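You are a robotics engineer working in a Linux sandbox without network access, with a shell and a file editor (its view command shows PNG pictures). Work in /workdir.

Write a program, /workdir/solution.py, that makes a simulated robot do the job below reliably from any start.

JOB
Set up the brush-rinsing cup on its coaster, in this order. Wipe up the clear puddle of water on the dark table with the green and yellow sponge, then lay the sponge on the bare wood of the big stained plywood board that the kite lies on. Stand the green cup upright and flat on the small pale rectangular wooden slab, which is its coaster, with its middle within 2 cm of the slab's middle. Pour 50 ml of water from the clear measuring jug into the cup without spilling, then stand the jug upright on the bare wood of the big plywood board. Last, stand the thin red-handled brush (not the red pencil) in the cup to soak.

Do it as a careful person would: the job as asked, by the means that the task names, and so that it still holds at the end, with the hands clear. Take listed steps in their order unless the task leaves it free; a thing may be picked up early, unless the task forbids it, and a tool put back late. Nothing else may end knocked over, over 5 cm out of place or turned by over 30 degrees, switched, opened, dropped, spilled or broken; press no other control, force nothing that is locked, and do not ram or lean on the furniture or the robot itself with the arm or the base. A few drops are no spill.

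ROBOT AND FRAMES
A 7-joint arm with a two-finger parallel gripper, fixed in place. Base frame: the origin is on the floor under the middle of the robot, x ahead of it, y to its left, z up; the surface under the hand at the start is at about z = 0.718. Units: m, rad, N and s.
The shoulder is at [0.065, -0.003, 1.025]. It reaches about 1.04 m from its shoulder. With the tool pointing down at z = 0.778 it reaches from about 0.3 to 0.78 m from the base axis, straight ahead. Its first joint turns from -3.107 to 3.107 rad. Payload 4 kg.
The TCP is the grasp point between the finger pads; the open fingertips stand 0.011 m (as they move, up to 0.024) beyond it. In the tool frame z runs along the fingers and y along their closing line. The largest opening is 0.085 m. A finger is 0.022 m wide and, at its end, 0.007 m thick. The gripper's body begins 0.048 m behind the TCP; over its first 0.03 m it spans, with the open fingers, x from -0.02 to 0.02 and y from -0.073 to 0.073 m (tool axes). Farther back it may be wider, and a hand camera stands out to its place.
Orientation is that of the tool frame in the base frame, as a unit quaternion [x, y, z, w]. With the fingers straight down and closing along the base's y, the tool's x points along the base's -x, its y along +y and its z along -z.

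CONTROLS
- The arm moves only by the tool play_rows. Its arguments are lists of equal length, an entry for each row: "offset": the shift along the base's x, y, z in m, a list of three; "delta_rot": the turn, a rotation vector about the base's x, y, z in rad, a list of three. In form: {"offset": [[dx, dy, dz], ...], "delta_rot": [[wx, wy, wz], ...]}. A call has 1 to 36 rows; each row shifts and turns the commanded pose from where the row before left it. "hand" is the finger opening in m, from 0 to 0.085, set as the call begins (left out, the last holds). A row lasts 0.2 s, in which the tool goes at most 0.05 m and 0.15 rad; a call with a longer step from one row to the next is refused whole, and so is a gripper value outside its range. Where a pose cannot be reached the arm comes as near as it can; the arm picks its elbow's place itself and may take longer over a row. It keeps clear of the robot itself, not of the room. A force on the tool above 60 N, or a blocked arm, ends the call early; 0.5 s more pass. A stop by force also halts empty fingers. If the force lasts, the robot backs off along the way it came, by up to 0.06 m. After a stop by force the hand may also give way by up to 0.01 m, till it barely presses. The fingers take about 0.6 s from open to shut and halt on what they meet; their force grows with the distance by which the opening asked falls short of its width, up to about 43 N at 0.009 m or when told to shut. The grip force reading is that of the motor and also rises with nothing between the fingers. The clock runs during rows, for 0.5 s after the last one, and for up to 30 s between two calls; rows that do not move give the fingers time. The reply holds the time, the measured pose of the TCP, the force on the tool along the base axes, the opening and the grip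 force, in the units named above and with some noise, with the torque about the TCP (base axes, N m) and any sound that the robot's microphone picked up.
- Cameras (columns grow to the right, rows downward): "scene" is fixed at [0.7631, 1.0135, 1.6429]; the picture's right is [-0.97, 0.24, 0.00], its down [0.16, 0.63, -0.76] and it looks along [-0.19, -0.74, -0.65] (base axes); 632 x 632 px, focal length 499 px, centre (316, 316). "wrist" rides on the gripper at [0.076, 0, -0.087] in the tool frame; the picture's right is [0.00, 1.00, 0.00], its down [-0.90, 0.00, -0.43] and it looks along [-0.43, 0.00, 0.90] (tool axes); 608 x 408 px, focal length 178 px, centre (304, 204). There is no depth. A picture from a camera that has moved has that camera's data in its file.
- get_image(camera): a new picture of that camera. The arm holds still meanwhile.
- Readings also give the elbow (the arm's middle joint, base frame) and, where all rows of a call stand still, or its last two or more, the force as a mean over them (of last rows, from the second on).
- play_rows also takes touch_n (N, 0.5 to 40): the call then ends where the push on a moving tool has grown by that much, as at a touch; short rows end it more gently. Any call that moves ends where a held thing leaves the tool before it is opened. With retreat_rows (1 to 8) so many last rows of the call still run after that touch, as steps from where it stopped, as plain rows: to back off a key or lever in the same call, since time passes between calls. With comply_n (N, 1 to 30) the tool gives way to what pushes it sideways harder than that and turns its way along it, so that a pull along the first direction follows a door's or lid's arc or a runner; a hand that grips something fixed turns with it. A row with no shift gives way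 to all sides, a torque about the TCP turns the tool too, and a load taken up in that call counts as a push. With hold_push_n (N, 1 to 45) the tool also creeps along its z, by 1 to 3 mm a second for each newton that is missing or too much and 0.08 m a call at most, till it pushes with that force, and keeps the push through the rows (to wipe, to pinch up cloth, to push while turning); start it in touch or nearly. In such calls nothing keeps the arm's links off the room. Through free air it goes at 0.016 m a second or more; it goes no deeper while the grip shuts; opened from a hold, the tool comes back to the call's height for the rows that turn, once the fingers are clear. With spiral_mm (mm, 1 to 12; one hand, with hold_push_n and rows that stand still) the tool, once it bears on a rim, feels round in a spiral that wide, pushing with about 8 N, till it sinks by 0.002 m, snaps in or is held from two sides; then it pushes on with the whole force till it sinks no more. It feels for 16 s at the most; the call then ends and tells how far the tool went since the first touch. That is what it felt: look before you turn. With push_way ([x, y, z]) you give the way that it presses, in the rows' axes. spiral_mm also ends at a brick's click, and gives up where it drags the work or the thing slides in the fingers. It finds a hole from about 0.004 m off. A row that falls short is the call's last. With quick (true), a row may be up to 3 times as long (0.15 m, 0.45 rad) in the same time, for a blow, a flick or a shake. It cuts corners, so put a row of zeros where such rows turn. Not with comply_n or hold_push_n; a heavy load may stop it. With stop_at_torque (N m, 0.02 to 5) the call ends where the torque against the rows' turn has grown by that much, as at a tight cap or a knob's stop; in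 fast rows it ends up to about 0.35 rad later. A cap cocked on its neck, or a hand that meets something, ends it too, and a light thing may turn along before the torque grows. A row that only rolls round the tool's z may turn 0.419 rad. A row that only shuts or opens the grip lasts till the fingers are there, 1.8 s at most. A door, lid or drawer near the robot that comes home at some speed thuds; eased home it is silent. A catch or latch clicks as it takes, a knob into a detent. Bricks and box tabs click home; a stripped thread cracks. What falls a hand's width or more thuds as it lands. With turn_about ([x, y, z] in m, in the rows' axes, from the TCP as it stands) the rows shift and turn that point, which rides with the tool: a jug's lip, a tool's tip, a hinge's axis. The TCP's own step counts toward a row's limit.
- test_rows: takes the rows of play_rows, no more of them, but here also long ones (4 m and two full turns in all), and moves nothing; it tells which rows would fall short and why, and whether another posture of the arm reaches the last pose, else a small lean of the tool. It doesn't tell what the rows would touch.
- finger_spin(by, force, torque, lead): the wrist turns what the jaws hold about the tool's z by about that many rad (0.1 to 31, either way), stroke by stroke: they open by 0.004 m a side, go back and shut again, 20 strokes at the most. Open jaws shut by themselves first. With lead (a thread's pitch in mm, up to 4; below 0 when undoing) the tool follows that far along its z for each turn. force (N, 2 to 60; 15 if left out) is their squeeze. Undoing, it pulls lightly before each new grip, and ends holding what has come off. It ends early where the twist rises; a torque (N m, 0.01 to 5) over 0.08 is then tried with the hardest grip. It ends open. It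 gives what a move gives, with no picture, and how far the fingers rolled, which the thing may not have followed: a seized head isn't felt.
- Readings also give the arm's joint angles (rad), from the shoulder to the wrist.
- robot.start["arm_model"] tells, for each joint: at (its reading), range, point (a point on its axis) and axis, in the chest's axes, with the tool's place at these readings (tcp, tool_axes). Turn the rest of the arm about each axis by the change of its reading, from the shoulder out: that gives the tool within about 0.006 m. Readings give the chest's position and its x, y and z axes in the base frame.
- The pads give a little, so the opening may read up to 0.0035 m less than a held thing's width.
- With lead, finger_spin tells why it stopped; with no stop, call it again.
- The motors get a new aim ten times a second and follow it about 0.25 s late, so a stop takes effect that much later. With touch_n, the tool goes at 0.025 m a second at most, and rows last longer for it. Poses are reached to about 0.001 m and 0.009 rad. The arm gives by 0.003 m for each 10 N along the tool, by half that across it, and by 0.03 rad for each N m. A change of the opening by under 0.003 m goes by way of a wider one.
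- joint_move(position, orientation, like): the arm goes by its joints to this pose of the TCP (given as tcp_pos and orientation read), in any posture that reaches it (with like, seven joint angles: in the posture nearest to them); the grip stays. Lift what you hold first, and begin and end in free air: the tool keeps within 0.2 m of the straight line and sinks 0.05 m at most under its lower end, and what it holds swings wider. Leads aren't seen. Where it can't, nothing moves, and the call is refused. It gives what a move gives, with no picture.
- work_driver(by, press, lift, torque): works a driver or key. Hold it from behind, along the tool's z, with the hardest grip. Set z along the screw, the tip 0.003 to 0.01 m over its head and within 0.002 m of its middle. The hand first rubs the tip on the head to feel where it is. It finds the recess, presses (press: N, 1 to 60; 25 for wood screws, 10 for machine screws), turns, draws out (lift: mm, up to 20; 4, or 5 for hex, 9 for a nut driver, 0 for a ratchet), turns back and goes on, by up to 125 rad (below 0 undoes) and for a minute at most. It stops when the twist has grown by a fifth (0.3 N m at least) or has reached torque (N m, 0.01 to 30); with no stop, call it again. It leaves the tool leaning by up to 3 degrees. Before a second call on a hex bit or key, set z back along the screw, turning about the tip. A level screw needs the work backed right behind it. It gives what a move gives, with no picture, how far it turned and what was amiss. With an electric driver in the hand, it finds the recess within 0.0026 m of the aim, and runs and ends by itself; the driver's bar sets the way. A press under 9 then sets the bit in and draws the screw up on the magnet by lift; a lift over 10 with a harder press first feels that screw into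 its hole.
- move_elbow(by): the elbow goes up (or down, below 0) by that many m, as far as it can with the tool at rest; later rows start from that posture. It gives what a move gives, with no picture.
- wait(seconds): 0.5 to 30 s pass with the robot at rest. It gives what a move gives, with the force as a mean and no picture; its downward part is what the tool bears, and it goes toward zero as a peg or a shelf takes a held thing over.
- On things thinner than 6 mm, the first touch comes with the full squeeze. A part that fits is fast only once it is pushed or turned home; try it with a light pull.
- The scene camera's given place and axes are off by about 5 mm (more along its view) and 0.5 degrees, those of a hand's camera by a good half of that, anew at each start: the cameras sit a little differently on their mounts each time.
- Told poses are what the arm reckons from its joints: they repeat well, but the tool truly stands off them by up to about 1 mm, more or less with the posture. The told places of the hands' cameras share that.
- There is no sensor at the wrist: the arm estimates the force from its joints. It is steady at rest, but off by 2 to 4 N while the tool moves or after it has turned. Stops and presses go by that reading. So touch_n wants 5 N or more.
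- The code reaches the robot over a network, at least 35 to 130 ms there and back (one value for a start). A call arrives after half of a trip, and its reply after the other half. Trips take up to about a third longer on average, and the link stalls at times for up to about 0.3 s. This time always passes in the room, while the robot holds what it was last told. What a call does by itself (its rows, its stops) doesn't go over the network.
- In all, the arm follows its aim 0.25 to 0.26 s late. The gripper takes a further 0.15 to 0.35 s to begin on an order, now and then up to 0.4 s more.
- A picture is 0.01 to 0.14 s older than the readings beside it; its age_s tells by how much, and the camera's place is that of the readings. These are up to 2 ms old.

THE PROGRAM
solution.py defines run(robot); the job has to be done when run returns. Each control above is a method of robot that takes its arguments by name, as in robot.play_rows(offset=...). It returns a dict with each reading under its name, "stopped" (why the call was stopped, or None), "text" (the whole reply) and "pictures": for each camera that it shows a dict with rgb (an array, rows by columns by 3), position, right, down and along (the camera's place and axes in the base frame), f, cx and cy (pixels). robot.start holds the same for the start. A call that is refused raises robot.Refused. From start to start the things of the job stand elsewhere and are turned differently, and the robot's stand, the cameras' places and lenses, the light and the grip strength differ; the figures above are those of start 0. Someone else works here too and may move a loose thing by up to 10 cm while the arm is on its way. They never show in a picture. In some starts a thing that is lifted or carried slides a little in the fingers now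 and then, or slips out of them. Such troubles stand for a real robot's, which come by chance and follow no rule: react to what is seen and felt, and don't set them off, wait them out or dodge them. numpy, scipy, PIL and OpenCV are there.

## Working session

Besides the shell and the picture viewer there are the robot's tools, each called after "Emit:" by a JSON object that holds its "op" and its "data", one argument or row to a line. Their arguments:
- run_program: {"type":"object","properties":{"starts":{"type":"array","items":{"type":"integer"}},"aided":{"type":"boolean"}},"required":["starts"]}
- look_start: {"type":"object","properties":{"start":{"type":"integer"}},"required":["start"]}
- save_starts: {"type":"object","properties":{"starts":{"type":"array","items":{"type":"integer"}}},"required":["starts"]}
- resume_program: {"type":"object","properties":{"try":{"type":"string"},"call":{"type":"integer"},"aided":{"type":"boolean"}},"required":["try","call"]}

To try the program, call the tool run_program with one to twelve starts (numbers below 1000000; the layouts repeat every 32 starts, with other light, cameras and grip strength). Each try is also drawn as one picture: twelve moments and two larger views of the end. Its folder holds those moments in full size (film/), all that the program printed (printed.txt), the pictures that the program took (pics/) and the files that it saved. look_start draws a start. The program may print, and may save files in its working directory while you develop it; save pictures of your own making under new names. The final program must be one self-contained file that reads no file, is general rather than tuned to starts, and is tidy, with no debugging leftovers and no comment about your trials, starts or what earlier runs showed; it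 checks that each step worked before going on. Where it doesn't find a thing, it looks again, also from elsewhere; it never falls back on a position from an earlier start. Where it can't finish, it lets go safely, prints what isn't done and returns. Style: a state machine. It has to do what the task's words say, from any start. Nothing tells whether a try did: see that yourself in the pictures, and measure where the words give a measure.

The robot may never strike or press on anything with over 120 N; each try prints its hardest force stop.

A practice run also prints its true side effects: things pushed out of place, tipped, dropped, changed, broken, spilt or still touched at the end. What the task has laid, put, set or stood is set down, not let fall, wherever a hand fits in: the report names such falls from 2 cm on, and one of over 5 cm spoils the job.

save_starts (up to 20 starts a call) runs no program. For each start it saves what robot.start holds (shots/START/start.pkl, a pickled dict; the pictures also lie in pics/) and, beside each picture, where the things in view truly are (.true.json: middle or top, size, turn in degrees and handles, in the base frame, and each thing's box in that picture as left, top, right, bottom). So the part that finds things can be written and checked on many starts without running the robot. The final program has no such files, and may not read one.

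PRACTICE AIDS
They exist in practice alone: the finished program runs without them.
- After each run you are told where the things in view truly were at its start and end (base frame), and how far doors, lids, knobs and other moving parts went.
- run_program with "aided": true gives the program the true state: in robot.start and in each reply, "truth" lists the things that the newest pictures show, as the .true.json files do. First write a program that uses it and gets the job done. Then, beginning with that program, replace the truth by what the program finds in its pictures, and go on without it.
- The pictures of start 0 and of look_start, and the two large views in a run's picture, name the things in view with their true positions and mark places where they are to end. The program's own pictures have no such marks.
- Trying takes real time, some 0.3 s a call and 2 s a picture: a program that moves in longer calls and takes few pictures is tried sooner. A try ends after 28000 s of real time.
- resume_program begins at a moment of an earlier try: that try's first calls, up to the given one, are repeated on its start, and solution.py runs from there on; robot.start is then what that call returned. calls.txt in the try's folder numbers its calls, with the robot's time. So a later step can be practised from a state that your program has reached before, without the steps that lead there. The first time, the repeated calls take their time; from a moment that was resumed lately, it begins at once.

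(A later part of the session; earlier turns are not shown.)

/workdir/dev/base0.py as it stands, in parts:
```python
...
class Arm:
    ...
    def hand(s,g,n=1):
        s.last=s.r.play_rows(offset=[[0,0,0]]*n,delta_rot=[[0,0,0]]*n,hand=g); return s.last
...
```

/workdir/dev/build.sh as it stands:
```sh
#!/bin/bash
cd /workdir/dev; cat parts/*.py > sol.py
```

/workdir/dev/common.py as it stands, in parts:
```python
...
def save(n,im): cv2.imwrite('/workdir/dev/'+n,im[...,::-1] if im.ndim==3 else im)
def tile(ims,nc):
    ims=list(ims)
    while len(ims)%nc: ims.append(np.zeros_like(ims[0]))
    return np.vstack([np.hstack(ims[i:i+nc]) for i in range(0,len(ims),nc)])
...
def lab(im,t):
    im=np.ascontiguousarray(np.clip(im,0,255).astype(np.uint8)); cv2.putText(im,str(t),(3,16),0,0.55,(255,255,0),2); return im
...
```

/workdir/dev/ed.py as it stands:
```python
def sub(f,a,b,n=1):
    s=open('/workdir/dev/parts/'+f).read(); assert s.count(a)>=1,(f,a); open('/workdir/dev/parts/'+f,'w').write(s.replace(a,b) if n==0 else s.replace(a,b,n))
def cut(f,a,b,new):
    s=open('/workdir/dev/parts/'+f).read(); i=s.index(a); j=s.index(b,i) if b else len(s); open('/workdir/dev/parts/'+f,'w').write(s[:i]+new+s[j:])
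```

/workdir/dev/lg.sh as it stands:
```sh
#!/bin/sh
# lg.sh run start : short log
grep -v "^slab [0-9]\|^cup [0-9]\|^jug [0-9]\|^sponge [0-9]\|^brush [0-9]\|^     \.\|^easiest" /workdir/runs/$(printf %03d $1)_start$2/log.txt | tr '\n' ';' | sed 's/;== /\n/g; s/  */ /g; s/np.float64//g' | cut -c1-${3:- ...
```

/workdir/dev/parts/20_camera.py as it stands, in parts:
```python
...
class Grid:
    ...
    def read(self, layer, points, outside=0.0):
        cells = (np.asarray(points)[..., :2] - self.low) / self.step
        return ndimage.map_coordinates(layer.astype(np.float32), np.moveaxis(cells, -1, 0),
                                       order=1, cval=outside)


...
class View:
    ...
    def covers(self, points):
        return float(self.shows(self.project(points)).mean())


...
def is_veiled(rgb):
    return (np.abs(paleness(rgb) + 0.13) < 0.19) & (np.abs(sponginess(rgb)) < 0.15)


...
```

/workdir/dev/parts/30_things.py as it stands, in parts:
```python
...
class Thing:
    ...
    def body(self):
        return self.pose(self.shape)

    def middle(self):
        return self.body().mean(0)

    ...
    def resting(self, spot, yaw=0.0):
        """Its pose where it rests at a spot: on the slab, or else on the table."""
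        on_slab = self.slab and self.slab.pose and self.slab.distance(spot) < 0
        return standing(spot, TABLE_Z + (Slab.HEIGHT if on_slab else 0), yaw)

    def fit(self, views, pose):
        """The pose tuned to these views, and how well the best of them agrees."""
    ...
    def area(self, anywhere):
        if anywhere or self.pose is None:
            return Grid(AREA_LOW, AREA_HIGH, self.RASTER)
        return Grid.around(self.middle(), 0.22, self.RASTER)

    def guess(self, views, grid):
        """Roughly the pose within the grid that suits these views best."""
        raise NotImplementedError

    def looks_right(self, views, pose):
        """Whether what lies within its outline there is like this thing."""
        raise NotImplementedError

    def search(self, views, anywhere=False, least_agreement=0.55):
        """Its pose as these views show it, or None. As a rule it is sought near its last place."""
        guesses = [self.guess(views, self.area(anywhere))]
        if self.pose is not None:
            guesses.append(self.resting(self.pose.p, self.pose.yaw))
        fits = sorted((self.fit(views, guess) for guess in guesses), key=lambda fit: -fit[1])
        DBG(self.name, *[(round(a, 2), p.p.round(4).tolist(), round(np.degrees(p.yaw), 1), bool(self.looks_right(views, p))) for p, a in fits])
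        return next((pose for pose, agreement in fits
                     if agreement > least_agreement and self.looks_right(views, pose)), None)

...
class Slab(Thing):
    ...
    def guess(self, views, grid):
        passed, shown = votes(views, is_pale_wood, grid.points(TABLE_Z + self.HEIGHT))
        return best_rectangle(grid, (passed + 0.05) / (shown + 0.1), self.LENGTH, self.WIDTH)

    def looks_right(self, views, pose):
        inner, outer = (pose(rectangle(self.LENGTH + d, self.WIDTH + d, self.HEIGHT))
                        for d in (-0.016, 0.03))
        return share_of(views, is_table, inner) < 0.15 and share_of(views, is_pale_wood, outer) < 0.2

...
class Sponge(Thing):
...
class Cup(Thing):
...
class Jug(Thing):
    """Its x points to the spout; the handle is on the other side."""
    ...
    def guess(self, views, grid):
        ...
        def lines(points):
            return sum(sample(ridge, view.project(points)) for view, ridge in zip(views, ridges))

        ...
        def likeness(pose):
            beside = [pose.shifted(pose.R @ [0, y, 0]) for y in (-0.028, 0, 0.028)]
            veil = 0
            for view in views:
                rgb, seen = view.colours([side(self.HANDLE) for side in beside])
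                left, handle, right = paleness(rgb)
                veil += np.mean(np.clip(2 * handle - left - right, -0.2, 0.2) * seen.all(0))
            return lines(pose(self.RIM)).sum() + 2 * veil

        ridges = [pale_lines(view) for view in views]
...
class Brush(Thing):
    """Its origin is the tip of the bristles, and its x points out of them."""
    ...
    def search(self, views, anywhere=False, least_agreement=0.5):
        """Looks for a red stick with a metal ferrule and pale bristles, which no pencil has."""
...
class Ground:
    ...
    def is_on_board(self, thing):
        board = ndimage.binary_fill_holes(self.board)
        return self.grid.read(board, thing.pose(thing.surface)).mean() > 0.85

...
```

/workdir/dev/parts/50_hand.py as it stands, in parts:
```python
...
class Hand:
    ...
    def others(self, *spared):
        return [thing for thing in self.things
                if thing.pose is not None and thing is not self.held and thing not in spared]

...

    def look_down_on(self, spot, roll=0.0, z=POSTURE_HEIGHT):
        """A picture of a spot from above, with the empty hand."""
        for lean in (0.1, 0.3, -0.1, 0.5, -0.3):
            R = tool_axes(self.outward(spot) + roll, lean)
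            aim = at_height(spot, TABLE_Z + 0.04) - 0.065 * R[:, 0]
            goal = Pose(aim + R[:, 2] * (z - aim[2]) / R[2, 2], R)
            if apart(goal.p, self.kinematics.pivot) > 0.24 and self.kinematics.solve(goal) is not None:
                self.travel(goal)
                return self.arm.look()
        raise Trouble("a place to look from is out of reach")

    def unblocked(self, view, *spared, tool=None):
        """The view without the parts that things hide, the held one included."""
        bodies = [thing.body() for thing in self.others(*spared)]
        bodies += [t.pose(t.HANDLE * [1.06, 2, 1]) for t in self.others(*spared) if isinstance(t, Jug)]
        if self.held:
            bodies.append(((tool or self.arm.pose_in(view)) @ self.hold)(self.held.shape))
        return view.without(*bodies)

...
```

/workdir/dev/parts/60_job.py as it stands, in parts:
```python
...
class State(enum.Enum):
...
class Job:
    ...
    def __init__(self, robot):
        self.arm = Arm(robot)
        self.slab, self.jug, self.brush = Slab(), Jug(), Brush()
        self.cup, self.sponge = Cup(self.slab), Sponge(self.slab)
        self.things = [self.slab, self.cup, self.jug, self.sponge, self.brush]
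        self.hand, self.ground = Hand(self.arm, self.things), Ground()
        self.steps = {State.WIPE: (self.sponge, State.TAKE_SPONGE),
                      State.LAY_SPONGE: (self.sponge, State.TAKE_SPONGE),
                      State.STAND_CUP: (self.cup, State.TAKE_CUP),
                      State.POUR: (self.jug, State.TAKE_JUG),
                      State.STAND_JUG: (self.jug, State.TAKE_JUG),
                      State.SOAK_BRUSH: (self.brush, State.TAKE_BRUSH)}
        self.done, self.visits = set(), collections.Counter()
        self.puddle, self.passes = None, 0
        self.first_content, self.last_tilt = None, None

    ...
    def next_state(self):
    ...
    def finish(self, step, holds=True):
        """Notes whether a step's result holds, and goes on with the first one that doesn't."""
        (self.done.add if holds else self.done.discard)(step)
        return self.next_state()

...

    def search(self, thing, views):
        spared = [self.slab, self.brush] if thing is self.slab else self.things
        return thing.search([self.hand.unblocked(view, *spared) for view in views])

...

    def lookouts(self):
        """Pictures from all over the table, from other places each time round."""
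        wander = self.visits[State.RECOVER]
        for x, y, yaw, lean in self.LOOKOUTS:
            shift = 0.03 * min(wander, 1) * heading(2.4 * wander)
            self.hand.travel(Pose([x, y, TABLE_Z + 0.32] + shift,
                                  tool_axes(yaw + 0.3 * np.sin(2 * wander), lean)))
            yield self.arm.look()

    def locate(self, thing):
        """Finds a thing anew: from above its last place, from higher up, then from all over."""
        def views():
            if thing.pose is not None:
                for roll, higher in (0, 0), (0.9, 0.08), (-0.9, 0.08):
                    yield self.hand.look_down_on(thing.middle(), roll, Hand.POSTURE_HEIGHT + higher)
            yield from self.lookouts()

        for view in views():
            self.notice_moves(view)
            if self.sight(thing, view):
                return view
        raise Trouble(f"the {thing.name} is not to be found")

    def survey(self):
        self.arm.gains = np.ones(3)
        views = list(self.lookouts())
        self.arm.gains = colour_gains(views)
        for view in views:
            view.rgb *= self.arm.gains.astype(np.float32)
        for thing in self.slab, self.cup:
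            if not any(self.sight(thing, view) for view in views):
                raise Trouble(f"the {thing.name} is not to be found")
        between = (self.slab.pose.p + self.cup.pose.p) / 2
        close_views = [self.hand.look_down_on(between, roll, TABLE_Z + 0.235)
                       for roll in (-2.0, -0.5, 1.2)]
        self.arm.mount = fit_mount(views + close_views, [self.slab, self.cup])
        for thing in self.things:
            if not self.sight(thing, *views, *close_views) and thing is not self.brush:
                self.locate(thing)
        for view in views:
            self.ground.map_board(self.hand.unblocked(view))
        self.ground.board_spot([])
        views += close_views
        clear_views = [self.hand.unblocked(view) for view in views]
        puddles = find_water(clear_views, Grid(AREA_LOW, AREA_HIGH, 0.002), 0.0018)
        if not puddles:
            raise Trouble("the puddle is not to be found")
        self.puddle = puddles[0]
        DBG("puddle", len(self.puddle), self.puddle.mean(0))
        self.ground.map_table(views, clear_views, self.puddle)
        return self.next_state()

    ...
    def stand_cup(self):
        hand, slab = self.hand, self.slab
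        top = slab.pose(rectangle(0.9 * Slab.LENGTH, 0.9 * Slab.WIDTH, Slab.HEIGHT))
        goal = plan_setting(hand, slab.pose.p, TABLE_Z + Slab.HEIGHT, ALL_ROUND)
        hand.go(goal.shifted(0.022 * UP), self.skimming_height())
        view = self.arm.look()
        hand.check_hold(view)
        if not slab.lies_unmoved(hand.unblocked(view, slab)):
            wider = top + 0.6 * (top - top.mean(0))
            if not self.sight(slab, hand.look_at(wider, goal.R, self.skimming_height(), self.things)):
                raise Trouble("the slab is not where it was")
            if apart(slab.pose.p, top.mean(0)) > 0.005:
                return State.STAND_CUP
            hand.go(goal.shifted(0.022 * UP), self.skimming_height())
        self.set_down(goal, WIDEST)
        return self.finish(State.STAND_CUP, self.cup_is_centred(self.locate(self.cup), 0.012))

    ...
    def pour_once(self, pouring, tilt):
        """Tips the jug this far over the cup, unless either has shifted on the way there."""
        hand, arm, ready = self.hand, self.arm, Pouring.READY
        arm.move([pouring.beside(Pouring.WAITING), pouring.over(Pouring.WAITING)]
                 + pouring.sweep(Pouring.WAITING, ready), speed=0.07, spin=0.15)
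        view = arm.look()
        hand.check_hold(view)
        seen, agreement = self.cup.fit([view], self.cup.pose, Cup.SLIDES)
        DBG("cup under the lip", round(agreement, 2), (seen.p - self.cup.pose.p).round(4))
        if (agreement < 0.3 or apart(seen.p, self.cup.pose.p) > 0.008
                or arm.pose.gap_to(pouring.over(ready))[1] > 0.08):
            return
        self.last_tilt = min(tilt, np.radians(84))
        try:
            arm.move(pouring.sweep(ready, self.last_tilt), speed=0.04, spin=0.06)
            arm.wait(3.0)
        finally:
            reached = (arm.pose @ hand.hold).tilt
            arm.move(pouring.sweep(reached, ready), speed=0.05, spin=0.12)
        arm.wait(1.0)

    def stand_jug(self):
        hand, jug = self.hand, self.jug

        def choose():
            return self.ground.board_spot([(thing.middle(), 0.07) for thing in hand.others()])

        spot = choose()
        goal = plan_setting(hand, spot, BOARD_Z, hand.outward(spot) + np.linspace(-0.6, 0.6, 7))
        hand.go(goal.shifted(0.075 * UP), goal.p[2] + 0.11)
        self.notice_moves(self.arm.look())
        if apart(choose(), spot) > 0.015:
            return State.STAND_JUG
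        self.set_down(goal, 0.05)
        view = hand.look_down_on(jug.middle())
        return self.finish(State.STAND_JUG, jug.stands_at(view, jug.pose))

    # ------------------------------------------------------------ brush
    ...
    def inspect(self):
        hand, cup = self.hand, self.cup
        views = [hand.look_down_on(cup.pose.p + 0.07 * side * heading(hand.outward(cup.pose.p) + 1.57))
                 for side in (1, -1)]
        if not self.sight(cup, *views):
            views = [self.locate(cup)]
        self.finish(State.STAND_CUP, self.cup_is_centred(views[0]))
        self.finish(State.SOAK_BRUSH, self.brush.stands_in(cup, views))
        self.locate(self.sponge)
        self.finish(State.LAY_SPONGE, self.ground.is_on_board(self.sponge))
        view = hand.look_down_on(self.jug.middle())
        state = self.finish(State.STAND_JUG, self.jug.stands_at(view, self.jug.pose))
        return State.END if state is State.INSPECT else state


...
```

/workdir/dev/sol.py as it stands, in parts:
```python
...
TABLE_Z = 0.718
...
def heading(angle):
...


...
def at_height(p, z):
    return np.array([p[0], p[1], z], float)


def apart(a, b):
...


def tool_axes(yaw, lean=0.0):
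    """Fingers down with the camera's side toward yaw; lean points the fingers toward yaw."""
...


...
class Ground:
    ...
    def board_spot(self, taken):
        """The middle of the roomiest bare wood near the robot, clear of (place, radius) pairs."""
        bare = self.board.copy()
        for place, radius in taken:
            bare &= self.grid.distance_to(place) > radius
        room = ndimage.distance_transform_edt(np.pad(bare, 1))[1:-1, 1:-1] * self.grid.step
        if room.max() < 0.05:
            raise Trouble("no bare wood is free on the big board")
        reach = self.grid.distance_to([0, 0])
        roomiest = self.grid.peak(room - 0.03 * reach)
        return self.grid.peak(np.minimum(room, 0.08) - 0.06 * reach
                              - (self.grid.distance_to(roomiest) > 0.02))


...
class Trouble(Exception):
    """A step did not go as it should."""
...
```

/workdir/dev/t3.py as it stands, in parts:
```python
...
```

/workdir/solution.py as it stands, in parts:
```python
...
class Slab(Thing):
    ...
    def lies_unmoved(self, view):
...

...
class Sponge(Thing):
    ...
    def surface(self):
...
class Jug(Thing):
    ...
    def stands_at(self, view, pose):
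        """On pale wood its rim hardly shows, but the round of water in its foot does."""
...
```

View /workdir/dev/a.png

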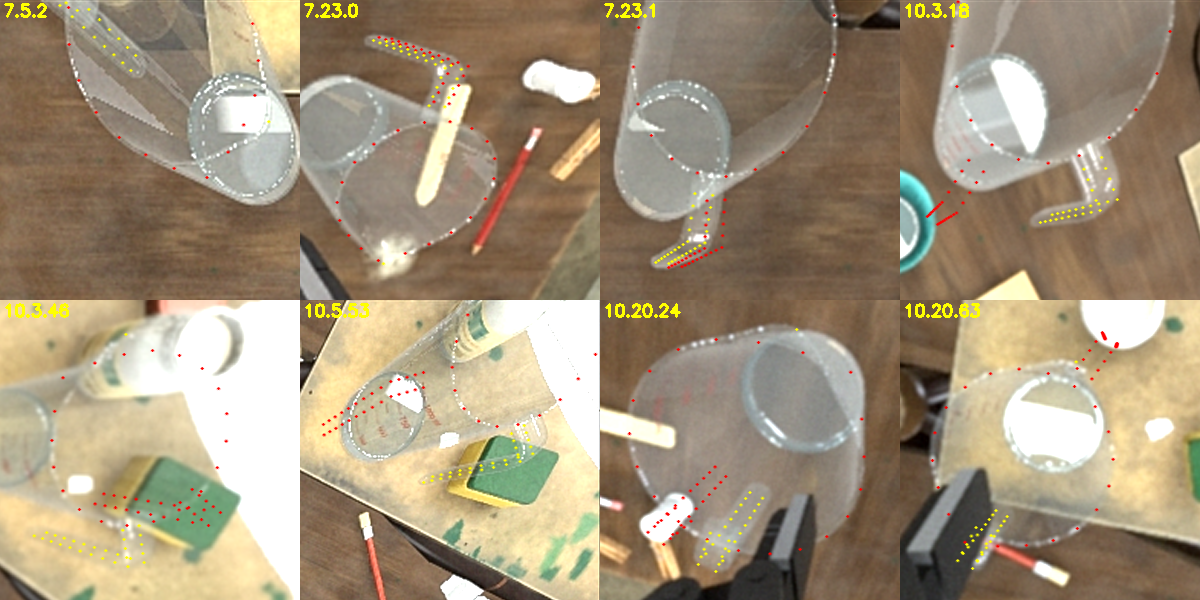

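```bash
cd /workdir/dev && python3 - <<'E'
from ed import *
f='30_things.py'
sub(f,'''                veil += np.mean(np.clip(2 * handle - left - right, -0.2, 0.2) * seen.all(0))
            return lines(pose(self.RIM)).sum() + 2 * veil
''','''                clear = seen.all(0) & is_veiled(rgb[1]) & (rgb[1].mean(-1) < 190)
                veil += np.mean(np.clip(handle - (left + right) / 2, 0, 0.1) * clear)
            return lines(pose(self.RIM)).sum() + 3 * veil
''')
sub(f,'''        guesses = [self.guess(views, self.area(anywhere))]
        if self.pose is not None:
            guesses.append(self.resting(self.pose.p, self.pose.yaw))
        fits = sorted((self.fit(views, guess) for guess in guesses), key=lambda fit: -fit[1])
''','''        fits = [self.fit(views, self.guess(views, self.area(anywhere)))]
        if self.pose is not None:
            fits.append(self.fit(views, self.resting(self.pose.p, self.pose.yaw)))
            if fits[1][1] > fits[0][1] - 0.03:
                fits.reverse()
''')
j='60_job.py'
sub(j,'''        self.slab, self.jug, self.brush = Slab(), Jug(), Brush()
        self.cup, self.sponge = Cup(self.slab), Sponge(self.slab)
''','''        self.slab, self.jug, self.brush = Slab(), Jug(), Brush()
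        self.cup, self.sponge = Cup(self.slab), Sponge(self.slab)
''')
cut(j,'''    def search(self, thing, views):''','''    def lookouts(self):''','''    def search(self, thing, views, **options):
        spared = [self.slab, self.brush] if thing is self.slab else self.things
        return thing.search([self.hand.unblocked(view, *spared) for view in views], **options)

    def sight(self, thing, *views, anywhere=False):
        """Notes where these views show a thing. Tells whether they do."""
        pose = self.search(thing, views, anywhere=anywhere)
        thing.pose = pose or thing.pose
        return pose is not None

    def notice_moves(self, view):
        """Follows the things that someone has moved, as far as this view shows them well."""
        for thing in self.hand.others():
            if view.covers(thing.body()) > 0.3:
                pose = self.search(thing, [view], least_agreement=0.7)
                if pose and view.covers(pose(thing.shape)) > 0.9 and apart(pose.p, thing.pose.p) > 0.015:
                    print(f"The {thing.name} is no longer where it was.")
                    thing.pose = pose

''')
cut(j,'''        def views():
            if thing.pose is not None:
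                for roll, higher''','''    def survey(self):''','''        def views():
            if thing.pose is not None:
                for roll, higher in (0, 0), (0.9, 0.08), (-0.9, 0.08):
                    yield self.hand.look_down_on(thing.middle(), roll, higher), False
            for view in self.lookouts():
                yield view, True

        expected = thing.pose
        for view, anywhere in views():
            self.notice_moves(view)
            if self.sight(thing, view, anywhere=anywhere):
                if not anywhere and apart(thing.pose.p, expected.p) < 0.04:
                    return view
                view = self.hand.look_down_on(thing.middle())
                if self.sight(thing, view):
                    return view
        raise Trouble(f"the {thing.name} is not to be found")

''')
sub(j,'''        if not slab.lies_unmoved(hand.unblocked(view, slab)):''','''        if not slab.looks_right([hand.unblocked(view, slab)], slab.pose):''')
sub(j,'''self.cup.fit([view], self.cup.pose, Cup.SLIDES)''','''self.cup.fit([view], self.cup.pose)''')
sub(j,'''        view = hand.look_down_on(jug.middle())
        return self.finish(State.STAND_JUG, jug.stands_at(view, jug.pose))
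''','''        self.locate(jug)
        return self.finish(State.STAND_JUG, self.ground.is_on_board(jug))
''')
sub(j,'''        self.locate(self.sponge)
        self.finish(State.LAY_SPONGE, self.ground.is_on_board(self.sponge))
        view = hand.look_down_on(self.jug.middle())
        state = self.finish(State.STAND_JUG, self.jug.stands_at(view, self.jug.pose))
        return State.END if state is State.INSPECT else state
''','''        for step, thing in (State.STAND_JUG, self.jug), (State.LAY_SPONGE, self.sponge):
            self.locate(thing)
            self.finish(step, self.ground.is_on_board(thing))
        state = self.next_state()
        return State.END if state is State.INSPECT else state
''')
sub(j,'look_down_on(between, roll, TABLE_Z + 0.235)\n                       for roll','look_down_on(between, roll, -0.045) for roll')
sub('50_hand.py','''    def look_down_on(self, spot, roll=0.0, z=POSTURE_HEIGHT):
        """A picture of a spot from above, with the empty hand."""
        for lean in (0.1, 0.3, -0.1, 0.5, -0.3):''','''    def look_down_on(self, spot, roll=0.0, higher=0.0):
        """A picture of a spot from above, with the empty hand."""
        z, outward = self.POSTURE_HEIGHT + higher, self.outward(spot)
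        for nearer, lean in itertools.product((0, 0.07, 0.14, 0.21), (0.1, 0.3, -0.1, 0.5, -0.3)):''')
sub('50_hand.py','''            R = tool_axes(self.outward(spot) + roll, lean)
            aim = at_height(spot, TABLE_Z + 0.04) - 0.065 * R[:, 0]
''','''            R = tool_axes(outward + roll, lean)
            aim = at_height(spot, TABLE_Z + 0.04) - 0.065 * R[:, 0] - nearer * heading(outward)
''')
sub(f,'''        return self.grid.read(board, thing.pose(thing.surface)).mean() > 0.85''','''        foot = thing.surface[thing.surface[:, 2] < 0.02]
        return self.grid.read(board, thing.pose(foot)).mean() > 0.9''')
E
sh build.sh; python3 t3.py
```

```text
7.5.2 1 cover 0.77 True a 0.56 ring 0.81 dy 166
7.23.1 1 cover 0.76 True a 0.66 ring 0.90 dy 10
7.28.6 1 cover 1.00 True a 0.75 ring 1.00 dy -64
10.5.53 0 cover 0.79 True a 0.58 ring 0.92 dy -86
10.5.53 1 cover 0.79 True a 0.57 ring 0.92 dy -82
265 [[0.0, 0.37], [0.29, 0.59], [0.63, 0.86], [0.8, 0.96]] 261 [[0.21, 0.47], [0.39, 0.71], [0.46, 0.93], [0.52, 1.0]] [[1.8, 0.6], [2.9, 3.8], [4.7, 166.1]] 0.062465075304299705
```

```bash
cd /workdir/dev && python3 - <<'E'
import numpy as np
x,y,z=np.meshgrid(*[np.arange(-.07,.07,.001)]*2,np.arange(.004,.1446,.001),indexing='ij')
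for r0,r1,lip in ((.048,.057,.069),(.048,.057,.057),(.05,.05,.05)):
    ins=np.hypot(x,y)<r0+(r1-r0)*z/.1446
    print(r0,r1,lip,[(t,int((ins&((z-.1446)*np.cos(np.radians(t))-(x-lip)*np.sin(np.radians(t))<0)).sum()/1000)) for t in (62,64,66,68,69,70,71,72,73,74)])
E
python3 - <<'E'
import sys; sys.path.insert(0,'/workdir/dev')
from ed import *
sub('30_things.py','room - 0.03 * reach','room - 0.08 * reach')
E
sh build.sh; cp sol.py ../solution.py; grep -n "wait" ../runs/010_start20/log.txt | sed -n 2,20p | cut -c1-110
```

```text
0.048 0.057 0.069 [(62, 215), (64, 178), (66, 144), (68, 113), (69, 98), (70, 84), (71, 72), (72, 60), (73, 49), (74, 38)]
0.048 0.057 0.057 [(62, 344), (64, 302), (66, 263), (68, 225), (69, 207), (70, 189), (71, 173), (72, 156), (73, 140), (74, 125)]
0.05 0.05 0.05 [(62, 397), (64, 356), (66, 317), (68, 278), (69, 260), (70, 242), (71, 225), (72, 207), (73, 191), (74, 174)]
187:     . 101 202.8 [0.2869, 0.3806, 0.9882] F [1.0, 1.9, -2.8] g 0.0216 43.7 q [1.8, 0.7, 1.5, 1.6, -0.8, 1.
200:     . 106 216.7 [0.2681, 0.2125, 0.976] F [0.6, 4.9, -0.5] g 0.0216 44.1 q [1.4, 0.7, 1.5, 1.9, -0.7, 1.7
202:     . 108 221.4 [0.2403, 0.2179, 0.9795] F [0.3, 2.3, -2.4] g 0.0216 44.2 q [1.8, 0.6, 1.8, 2.0, -0.6, 1.
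204:     . 110 227.4 [0.287, 0.3828, 0.9872] F [0.8, 0.7, -2.0] g 0.0216 44.0 q [1.8, 0.9, 1.6, 1.6, -0.9, 1.6
217:     . 115 242.1 [0.2727, 0.212, 0.9749] F [0.2, 5.7, -1.4] g 0.0216 44.4 q [1.4, 0.7, 1.4, 1.9, -0.7, 1.7
219:     . 117 247.3 [0.241, 0.2184, 0.9801] F [1.8, 2.3, -0.6] g 0.0216 44.3 q [1.8, 0.6, 1.7, 2.0, -0.6, 1.5
221:     . 119 253.4 [0.2869, 0.3829, 0.9872] F [0.6, 3.3, -2.4] g 0.0216 44.6 q [1.8, 0.9, 1.6, 1.6, -0.9, 1.
234:     . 124 268.4 [0.2801, 0.2105, 0.9802] F [0.8, 5.0, -2.3] g 0.0216 44.1 q [1.3, 0.7, 1.4, 1.8, -0.7, 1.
236:     . 126 273.6 [0.2408, 0.2185, 0.9847] F [1.3, 4.0, -2.1] g 0.0216 44.4 q [1.9, 0.6, 1.8, 2.0, -0.6, 1.
238:     . 128 279.7 [0.2874, 0.3816, 0.9917] F [1.3, 0.8, -1.6] g 0.0216 43.8 q [1.8, 0.9, 1.7, 1.6, -0.9, 1.
251:     . 133 295.7 [0.2821, 0.2105, 0.9804] F [-0.1, 4.9, -1.1] g 0.0216 43.9 q [1.3, 0.7, 1.4, 1.8, -0.7, 1
253:     . 135 301.1 [0.2408, 0.2169, 0.9847] F [0.9, 3.3, -2.2] g 0.0216 44.3 q [1.9, 0.6, 1.8, 2.0, -0.6, 1.
255:     . 137 307.2 [0.2861, 0.3823, 0.9911] F [0.6, 2.9, -1.9] g 0.0216 43.7 q [1.8, 0.9, 1.7, 1.6, -0.9, 1.
334:     . 168 369.2 [0.5694, 0.1193, 1.0376] F [0.3, 3.6, 1.1] g 0.0504 0.0 q [0.4, 0.3, 0.2, 1.5, 0.0, 1.0, 
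370:     . 180 390.7 [0.3076, -0.079, 1.038] F [2.2, 3.9, 0.7] g 0.0504 0.2 q [0.6, -0.3, 0.7, 2.1, 0.1, 1.2, 
425:     . 200 428.6 [0.572, 0.2443, 0.906] F [0.9, 1.9, -0.9] g 0.0504 0.1 q [1.2, 0.7, 0.7, 1.8, 0.5, 0.5, -
438:     . 206 437.9 [0.7268, 0.1376, 0.998] F [1.5, 2.1, -0.9] g 0.0752 0.0 q [0.2, 0.7, 0.0, 1.0, -0.0, 1.1,
```

Emit:
{"op": "run_program", "data": {
  "starts": [7,13]
}}

```text
start 7: the program ran to its end; ended at 419 s after 214 calls; force stops 0; side effects: none; picture: runs/011_start7/film.png
truly, at the start (base frame, m): sponge middle [0.322, -0.103, 0.734]; plywood work board top [0.91, 0.07, 0.72], turned -90.0 degrees; rinse cup middle [0.32, 0.5, 0.761], turned -90.0 degrees; dye sample board middle [0.345, 0.288, 0.722], turned -135.0 degrees; measuring jug middle [0.483, 0.599, 0.79], turned 9.0 degrees; glue brush middle [0.353, 0.025, 0.721], turned -1.0 degrees; line spool middle [0.505, -0.178, 0.738], turned -70.0 degrees; small open bag middle [0.505, -0.178, 0.734]; paper offcut middle [0.485, -0.108, 0.72], its own corners [[0.449, -0.094, 0.718], [0.46, -0.12, 0.718], [0.494, -0.123, 0.721], [0.518, -0.095, 0.718]], 100% lying open; paper offcut middle [0.523, -0.085, 0.72], its own corners [[0.502, -0.077, 0.719], [0.507, -0.087, 0.719], [0.545, -0.099, 0.718], [0.531, -0.078, 0.718]], 100% lying open; paper offcut middle [0.49, -0.037, 0.72], its own corners [[0.468, 0.002, 0.718], [0.478, -0.05, 0.722], [0.507, -0.08, 0.718], [0.499, 0.024, 0.718]], 100% lying open; paper offcut middle [0.547, -0.064, 0.72], its own corners [[0.542, -0.039, 0.718], [0.533, -0.08, 0.718], [0.558, -0.073, 0.72], [0.559, -0.053, 0.718]], 100% lying open; paper offcut middle [0.522, -0.003, 0.719], its own corners [[0.5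, 0.027, 0.718], [0.469, 0.005, 0.718], [0.558, -0.036, 0.718], [0.555, -0.003, 0.718]], 100% lying open; paper offcut middle [0.552, 0.03, 0.719], its own corners [[0.532, 0.043, 0.723], [0.535, 0.006, 0.719], [0.567, -0.005, 0.718], [0.568, 0.055, 0.718]], 100% lying open; paper strip middle [0.683, -0.25, 0.72], its own corners [[0.598, -0.232, 0.72], [0.601, -0.257, 0.72], [0.77, -0.261, 0.72], [0.763, -0.24, 0.72]], 100% lying open
truly, at the end (base frame, m): sponge middle [0.698, 0.107, 0.736]; plywood work board top [0.91, 0.07, 0.72], turned -90.0 degrees; rinse cup middle [0.345, 0.29, 0.77], turned -91.0 degrees; dye sample board middle [0.345, 0.288, 0.722], turned -135.0 degrees; measuring jug middle [0.686, 0.284, 0.792], turned -122.0 degrees; glue brush middle [0.353, 0.025, 0.721], turned -1.0 degrees; paper offcut middle [0.49, -0.037, 0.72], its own corners [[0.468, 0.002, 0.718], [0.478, -0.05, 0.722], [0.507, -0.08, 0.718], [0.499, 0.024, 0.718]], 100% lying open; paper offcut middle [0.522, -0.003, 0.719], its own corners [[0.5, 0.027, 0.718], [0.469, 0.005, 0.718], [0.558, -0.036, 0.718], [0.555, -0.003, 0.718]], 100% lying open; paper offcut middle [0.485, -0.108, 0.72], its own corners [[0.449, -0.094, 0.718], [0.46, -0.12, 0.718], [0.494, -0.123, 0.721], [0.518, -0.095, 0.718]], 100% lying open; paper offcut middle [0.523, -0.085, 0.72], its own corners [[0.502, -0.077, 0.719], [0.507, -0.087, 0.719], [0.545, -0.099, 0.718], [0.531, -0.078, 0.718]], 100% lying open; paper offcut middle [0.552, 0.03, 0.719], its own corners [[0.532, 0.043, 0.723], [0.535, 0.006, 0.719], [0.567, -0.005, 0.718], [0.568, 0.055, 0.718]], 100% lying open; paper offcut middle [0.547, -0.064, 0.72], its own corners [[0.542, -0.039, 0.718], [0.533, -0.08, 0.718], [0.558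, -0.073, 0.72], [0.559, -0.053, 0.718]], 100% lying open; line spool middle [0.505, -0.178, 0.738], turned -70.0 degrees; small open bag middle [0.505, -0.178, 0.734]
Could not lay the sponge on the board: the sponge is not to be seen in the fingers
Could not bring the jug's handle round: the hand can't get at the jug
Poured 50 ml.
Could not take the brush: the hand can't get at the brush
Could not take the brush: the hand can't get at the brush
Could not take the brush: the hand can't get at the brush
Could not take the brush: the hand can't get at the brush
Could not take the brush: the hand can't get at the brush
Not done: stand the brush in the cup

start 13: the program ran to its end; ended at 558 s after 299 calls; force stops 0; side effects: none; picture: runs/011_start13/film.png
truly, at the start (base frame, m): sponge middle [0.388, -0.023, 0.734]; plywood work board top [0.91, 0.02, 0.72], turned -90.0 degrees; rinse cup middle [0.32, 0.45, 0.761], turned -90.0 degrees; dye sample board middle [0.334, 0.261, 0.722], turned -96.0 degrees; measuring jug middle [0.54, 0.532, 0.79], turned 116.0 degrees; glue brush middle [0.523, 0.226, 0.722], turned -20.0 degrees
truly, at the end (base frame, m): sponge middle [0.699, 0.056, 0.736]; plywood work board top [0.91, 0.02, 0.72], turned -90.0 degrees; rinse cup middle [0.33, 0.251, 0.77], turned -78.0 degrees; dye sample board middle [0.33, 0.249, 0.722], turned -87.0 degrees; measuring jug middle [0.687, 0.258, 0.792], turned 167.0 degrees; glue brush middle [0.502, 0.242, 0.721], turned -15.0 degrees; paper scrap middle [0.713, 0.133, 0.721], its own corners [[0.7, 0.137, 0.72], [0.715, 0.12, 0.72], [0.724, 0.126, 0.72], [0.712, 0.147, 0.72]], 100% lying open; paper offcut middle [0.552, -0.02, 0.719], its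 own corners [[0.532, -0.007, 0.723], [0.535, -0.044, 0.719], [0.567, -0.055, 0.718], [0.568, 0.004, 0.718]], 100% lying open; paper offcut middle [0.522, -0.053, 0.719], its own corners [[0.5, -0.023, 0.718], [0.469, -0.046, 0.718], [0.558, -0.086, 0.718], [0.555, -0.053, 0.718]], 100% lying open; paper offcut middle [0.49, -0.087, 0.72], its own corners [[0.468, -0.048, 0.718], [0.478, -0.1, 0.722], [0.507, -0.13, 0.718], [0.499, -0.026, 0.718]], 100% lying open; glue jar middle [0.818, 0.196, 0.766], turned -58.0 degrees
Poured 54 ml.
Could not stand the brush in the cup: the cup is not where it was
Could not stand the brush in the cup: the cup is not where it was
Could not stand the brush in the cup: the cup is not where it was
Could not stand the brush in the cup: the cup is not where it was
Could not stand the brush in the cup: the cup is not where it was
Could not stand the brush in the cup: the arm was stopped: stopped in row 9: the held thing left the tool; the commanded pose is now the measured one
The brush has left the fingers.
Not done: stand the brush in the cup
```

```bash
cd /workdir/dev; sed -i 's/\^slab \[0-9\]/^slab (/; s/\^cup \[0-9\]/^cup (/; s/\^jug \[0-9\]/^jug (/; s/\^sponge \[0-9\]/^sponge (/; s/\\|\^easiest/\\|^easiest\\|^level\\|^jug in hand\\|^cup under\\|^cup off/' lg.sh; ./lg.sh 11 7 400 | head -22;  ./lg.sh 11 13 400 | head -40
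```

```text
== SURVEY 0.0; pic 0; pic 1; pic 2; pic 3; pic 4; pic 5; pic 6; pic 7;mount [-0.91 2.42 6.18 -1.13 -0.51 3.35] [0.44 1. 0.99 1. 0.53 0.56 0.8 0.69 0.99 0.99 1. 0.94 0.61];puddle 1406 [0.25938549 0.40750071]
TAKE_SPONGE 34.0; pic 8; pic 9; pic 10; pic 11
WIPE 55.1; pic 12; pic 13;water [(5429, [0.259, 0.408]), (11, [0.242, 0.37])];strokes 1.4 150 6 0.012;touch 0.0005
WIPE 86.5; pic 14; pic 15;water []
LAY_SPONGE 91.0; pic 16;PRINT Could not lay the sponge on the board: the sponge is not to be seen in the fingers
RECOVER 96.4
PUT_BACK 97.5; pic 17; pic 18;touch 0.0011; pic 19; pic 20
TAKE_SPONGE 119.7; pic 21; pic 22; pic 23
LAY_SPONGE 137.9; pic 24;touch 0.0002; pic 25
TAKE_CUP 156.9; pic 26; pic 27; pic 28; pic 29
STAND_CUP 175.5; pic 30;touch -0.0; pic 31
TAKE_JUG 188.6; pic 32
TURN_JUG 191.7; pic 33;PRINT Could not bring the jug's handle round: the hand can't get at the jug
RECOVER 195.6
TAKE_JUG 199.8; pic 34
TURN_JUG 202.0; pic 35;touch 0.0007
TAKE_JUG 226.2; pic 36
TURN_JUG 230.8; pic 37;touch 0.0003
TAKE_JUG 249.5; pic 38; pic 39; pic 40
POUR 263.4;pouring 100.0 -1; pic 41; pic 42; pic 43;CONTENT 64.9 missing 50.0 after None; pic 44; pic 45;CONTENT 64.0 missing 50.9 after 68.0; pic 46; pic 47;CONTENT 81.4 missing 33.5 after 70.14; pic 48; pic 49;CONTENT 102.7 missing 12.2 after 72.29; pic 50; pic 51;CONTENT 115.3 missing -0.4 after 73.16;PRINT Poured 50 ml.; pic 52
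STAND_JUG 382.8; pic 53;touch -0.0009; pic 54
TAKE_BRUSH 399.6; pic 55;PRINT Could not take the brush: the hand can't get at the brush
== SURVEY 0.0; pic 0; pic 1; pic 2; pic 3; pic 4; pic 5; pic 6; pic 7;mount [-1.01 -0.81 -2.57 0.17 1.03 0.66] [0.91 1. 1. 0.71 0.83 0.86 0.88 1. 0.98 1. 1. 0.84];puddle 1255 [0.25942151 0.36262151]
TAKE_SPONGE 33.4; pic 8; pic 9; pic 10
WIPE 50.1; pic 11; pic 12;water [(5164, [0.26, 0.362])];strokes 1.15 -10 8 0.0008;touch 0.0018
WIPE 89.7; pic 13; pic 14;water []
LAY_SPONGE 93.9; pic 15;touch -0.0003; pic 16
TAKE_CUP 111.5; pic 17; pic 18; pic 19; pic 20
STAND_CUP 128.0; pic 21;touch 0.0; pic 22
TAKE_JUG 141.4; pic 23
TURN_JUG 144.5; pic 24;touch 0.0058;touch 0.0057
TAKE_JUG 172.9; pic 25; pic 26; pic 27
POUR 189.5;pouring 0.0 1; pic 28; pic 29; pic 30;CONTENT 65.8 missing 50.0 after None; pic 31; pic 32;CONTENT 70.3 missing 45.5 after 68.0; pic 33; pic 34;CONTENT 85.5 missing 30.2 after 70.14; pic 35; pic 36;CONTENT 111.8 missing 4.0 after 72.29; pic 37; pic 38;CONTENT 119.8 missing -4.0 after 72.57;PRINT Poured 54 ml.; pic 39
STAND_JUG 308.9; pic 40;touch 0.0001; pic 41
TAKE_BRUSH 332.5; pic 42; pic 43;touch -0.0006; pic 44;brush in hand [0.0005 0.0009] [ 0.5 -0. -0. 0.1 0. ]
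SOAK_BRUSH 348.9; pic 45;brush in hand [-0.0005 0.0079] [-3.9 0. 0.1 -0. 0.1];PRINT Could not stand the brush in the cup: the cup is not where it was
RECOVER 352.4
PUT_BACK 353.6; pic 46;brush in hand [0.0013 0.1757] [ 2.1 0.1 -0.1 0.1 1.8]; pic 47;brush in hand [-0.0001 0.0028] [ 2.4 0. -0.1 -0. 0. ];touch 0.0021; pic 48; pic 49
TAKE_BRUSH 372.3; pic 50; pic 51;touch -0.0003; pic 52;brush in hand [0.0004 0.0066] [-11.9 0. 0.1 0. 0.1]
SOAK_BRUSH 388.6; pic 53;brush in hand [-0.0004 0.0046] [-3.5 0. 0.1 -0. 0. ];PRINT Could not stand the brush in the cup: the cup is not where it was
RECOVER 392.1
PUT_BACK 393.4; pic 54;brush in hand [ 0.0001 -0.0266] [ 0.4 -0. -0. 0. -0.3]; pic 55;brush in hand [ 0.0001 -0.0028] [ 0.5 -0. -0. 0. -0. ];touch -0.0005; pic 56; pic 57
TAKE_BRUSH 411.8; pic 58; pic 59;touch -0.0006; pic 60;brush in hand [0.0003 0.0026] [-11.5 0. 0.1 0. 0. ]
SOAK_BRUSH 428.5; pic 61;brush in hand [-0.0004 0.0046] [-3.5 0. 0.1 -0. 0. ];PRINT Could not stand the brush in the cup: the cup is not where it was
RECOVER 432.0
PUT_BACK 433.4; pic 62;brush in hand [0.0008 0.1668] [ 2. 0.1 -0.1 0.1 1.7]; pic 63;brush in hand [-0.0001 0.0028] [ 2.1 0. -0.1 -0. 0. ];touch 0.002; pic 64; pic 65
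TAKE_BRUSH 451.9; pic 66; pic 67;touch -0.0006; pic 68;brush in hand [ 0.0005 -0.0011] [ 0.4 -0. -0. 0. -0. ]
SOAK_BRUSH 468.1; pic 69;brush in hand [-0.0002 0.0028] [-15.9 0. 0.1 -0. 0. ];PRINT Could not stand the brush in the cup: the cup is not where it was
RECOVER 471.7
PUT_BACK 472.9; pic 70;brush in hand [0.0009 0.1631] [ 1.8 0.1 -0.1 0.1 1.6]; pic 71;brush in hand [-0. 0.0007] [ 1.9 0. -0.1 -0. 0. ];touch 0.0021; pic 72; pic 73
TAKE_BRUSH 491.2; pic 74; pic 75;touch -0.0005; pic 76;brush in hand [-0.0001 -0.0009] [ 0.5 -0. -0. -0. -0. ]
SOAK_BRUSH 507.5; pic 77;brush in hand [-0.0002 0.0029] [-16.1 0. 0.1 -0. 0. ];PRINT Could not stand the brush in the cup: the cup is not where it was
RECOVER 511.0
PUT_BACK 512.2; pic 78;brush in hand [ 0.0002 -0.0328] [ 0.5 -0. -0. 0. -0.3]; pic 79;brush in hand [ 0.0001 -0.003 ] [ 0.5 -0. -0. 0. -0. ];touch -0.0007; pic 80; pic 81
TAKE_BRUSH 530.8; pic 82; pic 83;touch -0.0003; pic 84;brush in hand [ 0.0002 -0.0006] [ 0.5 -0. -0. 0. -0. ]
SOAK_BRUSH 547.2;PRINT Could not stand the brush in the cup: the arm was stopped: stopped in row 9: the held thing left the tool; the commanded pose is now the measured one
RECOVER 549.5;PRINT The brush has left the fingers.
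GIVE_UP 553.8;PRINT Not done: stand the brush in the cup;
```

```bash
cd /workdir/dev && sed -n '/pic 45/,/pic 46/p' ../runs/011_start13/log.txt | cut -c1-200; sed -n '/pic 84/,$p' ../runs/011_start13/log.txt | cut -c1-230; sed -n '/pic 32/,/pic 38/p' ../runs/011_start7/log.txt | grep "^jug\|^eas\|==" | cut -c1-200; grep "^slab" ../runs/011_start13/log.txt | cut -c1-50 | sed -n 1,14p; python3 -c "
from common import *
a=views((11,7)); b=views((11,13))
save('a.png',tile([lab(a[16].rgb,16),lab(a[55].rgb,55),lab(b[24].rgb,'b24'),lab(b[25].rgb,'b25'),lab(b[45].rgb,'b45'),lab(b[46].rgb,'b46')],2))"
```

```text
   pic 45
brush in hand [-0.0005  0.0079] [-3.9  0.   0.1 -0.   0.1]
cup (np.float64(0.28), [0.3303, 0.2508, 0.727], np.float64(0.0), True) (0.0, [0.3308, 0.2508, 0.727], np.float64(0.0), True)
PRINT Could not stand the brush in the cup: the cup is not where it was
== RECOVER 352.4
     . 165 353.6 [0.3127, 0.2585, 0.9552] F [2.8, -2.9, -0.9] g 0.0068 38.0 q [0.2, 0.8, -0.2, 1.5, -0.5, 1.7, -0.6] wait 
== PUT_BACK 353.6
     . 166 356.7 [0.493, 0.2383, 0.8125] F [0.1, -1.3, 0.3] g 0.0068 37.1 q [0.6, 0.7, 0.1, 1.7, -0.1, 0.7, -0.8]  
   pic 46
   pic 84
brush in hand [ 0.0002 -0.0006] [ 0.5 -0.  -0.   0.  -0. ]
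== SOAK_BRUSH 547.2
easiest 0.05
     . 293 549.5 [0.4343, 0.2544, 0.8832] F [-0.9, -0.1, 1.7] g 0.0 30.0 q [0.6, 0.6, 0.2, 1.6, -0.3, 1.2, -0.6]  {'stopped in row 9': 'the held thing left the tool; the commanded pose is now the measured one'}
PRINT Could not stand the brush in the cup: the arm was stopped: stopped in row 9: the held thing left the tool; the commanded pose is now the measured one
== RECOVER 549.5
     . 294 550.6 [0.4341, 0.2555, 0.8825] F [-0.6, -0.3, 1.4] g 0.0 31.0 q [0.6, 0.6, 0.2, 1.6, -0.3, 1.2, -0.6] wait 
PRINT The brush has left the fingers.
     . 295 552.0 [0.4341, 0.2555, 0.8825] F [-0.5, -0.3, 1.3] g 0.0249 0.0 q [0.6, 0.6, 0.2, 1.6, -0.3, 1.2, -0.6] {'hand': 0.025} 
     . 296 553.8 [0.445, 0.2522, 0.9214] F [-0.6, 0.5, -0.1] g 0.0249 0.1 q [0.5, 0.6, 0.2, 1.5, -0.3, 1.3, -0.6]  
== GIVE_UP 553.8
     . 297 555.0 [0.4444, 0.2518, 0.9205] F [-1.2, 0.8, 1.1] g 0.0499 0.0 q [0.5, 0.6, 0.2, 1.5, -0.3, 1.3, -0.6] {'hand': 0.0499} 
     . 298 556.8 [0.4548, 0.2485, 0.959] F [1.1, 1.3, 0.9] g 0.0499 0.1 q [0.5, 0.6, 0.2, 1.4, -0.3, 1.4, -0.7]  
     . 299 558.4 [0.4545, 0.2485, 0.9984] F [0.3, 1.1, 2.5] g 0.0499 0.1 q [0.5, 0.6, 0.2, 1.3, -0.3, 1.5, -0.7]  
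PRINT Not done: stand the brush in the cup
jug (np.float64(1.0), [0.4693, 0.5966, 0.718], np.float64(-171.2), True) (np.float64(1.0), [0.4693, 0.5966, 0.718], np.float64(-170.9), True)
jug (np.float64(1.0), [0.4693, 0.5966, 0.718], np.float64(-171.2), True) (np.float64(1.0), [0.4693, 0.5966, 0.718], np.float64(-170.9), True)
== TURN_JUG 191.7
easiest 0.24
easiest 0.0
easiest 0.18
jug (np.float64(0.91), [0.4693, 0.5965, 0.718], np.float64(-155.3), True) (np.float64(0.91), [0.4693, 0.5965, 0.718], np.float64(-163.2), True)
== RECOVER 195.6
== TAKE_JUG 199.8
jug (np.float64(1.0), [0.4696, 0.5968, 0.718], np.float64(-170.9), True) (np.float64(1.0), [0.4696, 0.5967, 0.718], np.float64(-170.7), True)
jug (np.float64(1.0), [0.4696, 0.5968, 0.718], np.float64(-170.9), True) (np.float64(1.0), [0.4696, 0.5967, 0.718], np.float64(-170.7), True)
== TURN_JUG 202.0
easiest 0.24
easiest 0.0
easiest 0.2
jug (np.float64(0.91), [0.4692, 0.5967, 0.718], np.float64(-165.2), True) (np.float64(0.91), [0.4692, 0.5967, 0.718], np.float64(-162.0), True)
easiest 0.39
== TAKE_JUG 226.2
jug (np.float64(0.98), [0.4079, 0.5122, 0.718], np.float64(90.0), True) (np.float64(0.98), [0.4079, 0.5122, 0.718], np.float64(90.0), True)
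jug (np.float64(0.98), [0.4079, 0.5122, 0.718], np.float64(90.0), True) (np.float64(0.98), [0.4079, 0.5122, 0.718], np.float64(90.0), True)
== TURN_JUG 230.8
easiest 0.24
easiest 0.0
easiest 0.01
jug (np.float64(0.93), [0.4072, 0.5118, 0.718], np.float64(90.0), True) (np.float64(0.92), [0.4072, 0.5118, 0.718], np.float64(90.0), True)
easiest 0.0
== TAKE_JUG 249.5
slab (np.float64(0.48), [0.6786, 0.2957, 0.718], n
slab (np.float64(0.99), [0.3342, 0.2604, 0.718], n
slab (np.float64(1.0), [0.3352, 0.2613, 0.718], np
slab (np.float64(0.7), [0.3345, 0.261, 0.718], np.
slab (np.float64(0.82), [0.3344, 0.2612, 0.718], n
slab (np.float64(0.49), [0.3343, 0.2619, 0.718], n
slab (0.0, [0.3352, 0.2613, 0.718], np.float64(-5.
slab (np.float64(0.5), [0.2861, 0.248, 0.718], np.
slab (np.float64(0.99), [0.3314, 0.25, 0.718], np.
slab (np.float64(0.99), [0.3314, 0.25, 0.718], np.
slab (np.float64(0.95), [0.3314, 0.2484, 0.718], n
slab (np.float64(0.92), [0.3312, 0.25, 0.718], np.
slab (np.float64(0.9), [0.3312, 0.2499, 0.718], np
slab (np.float64(0.71), [0.3303, 0.2465, 0.718], n
```

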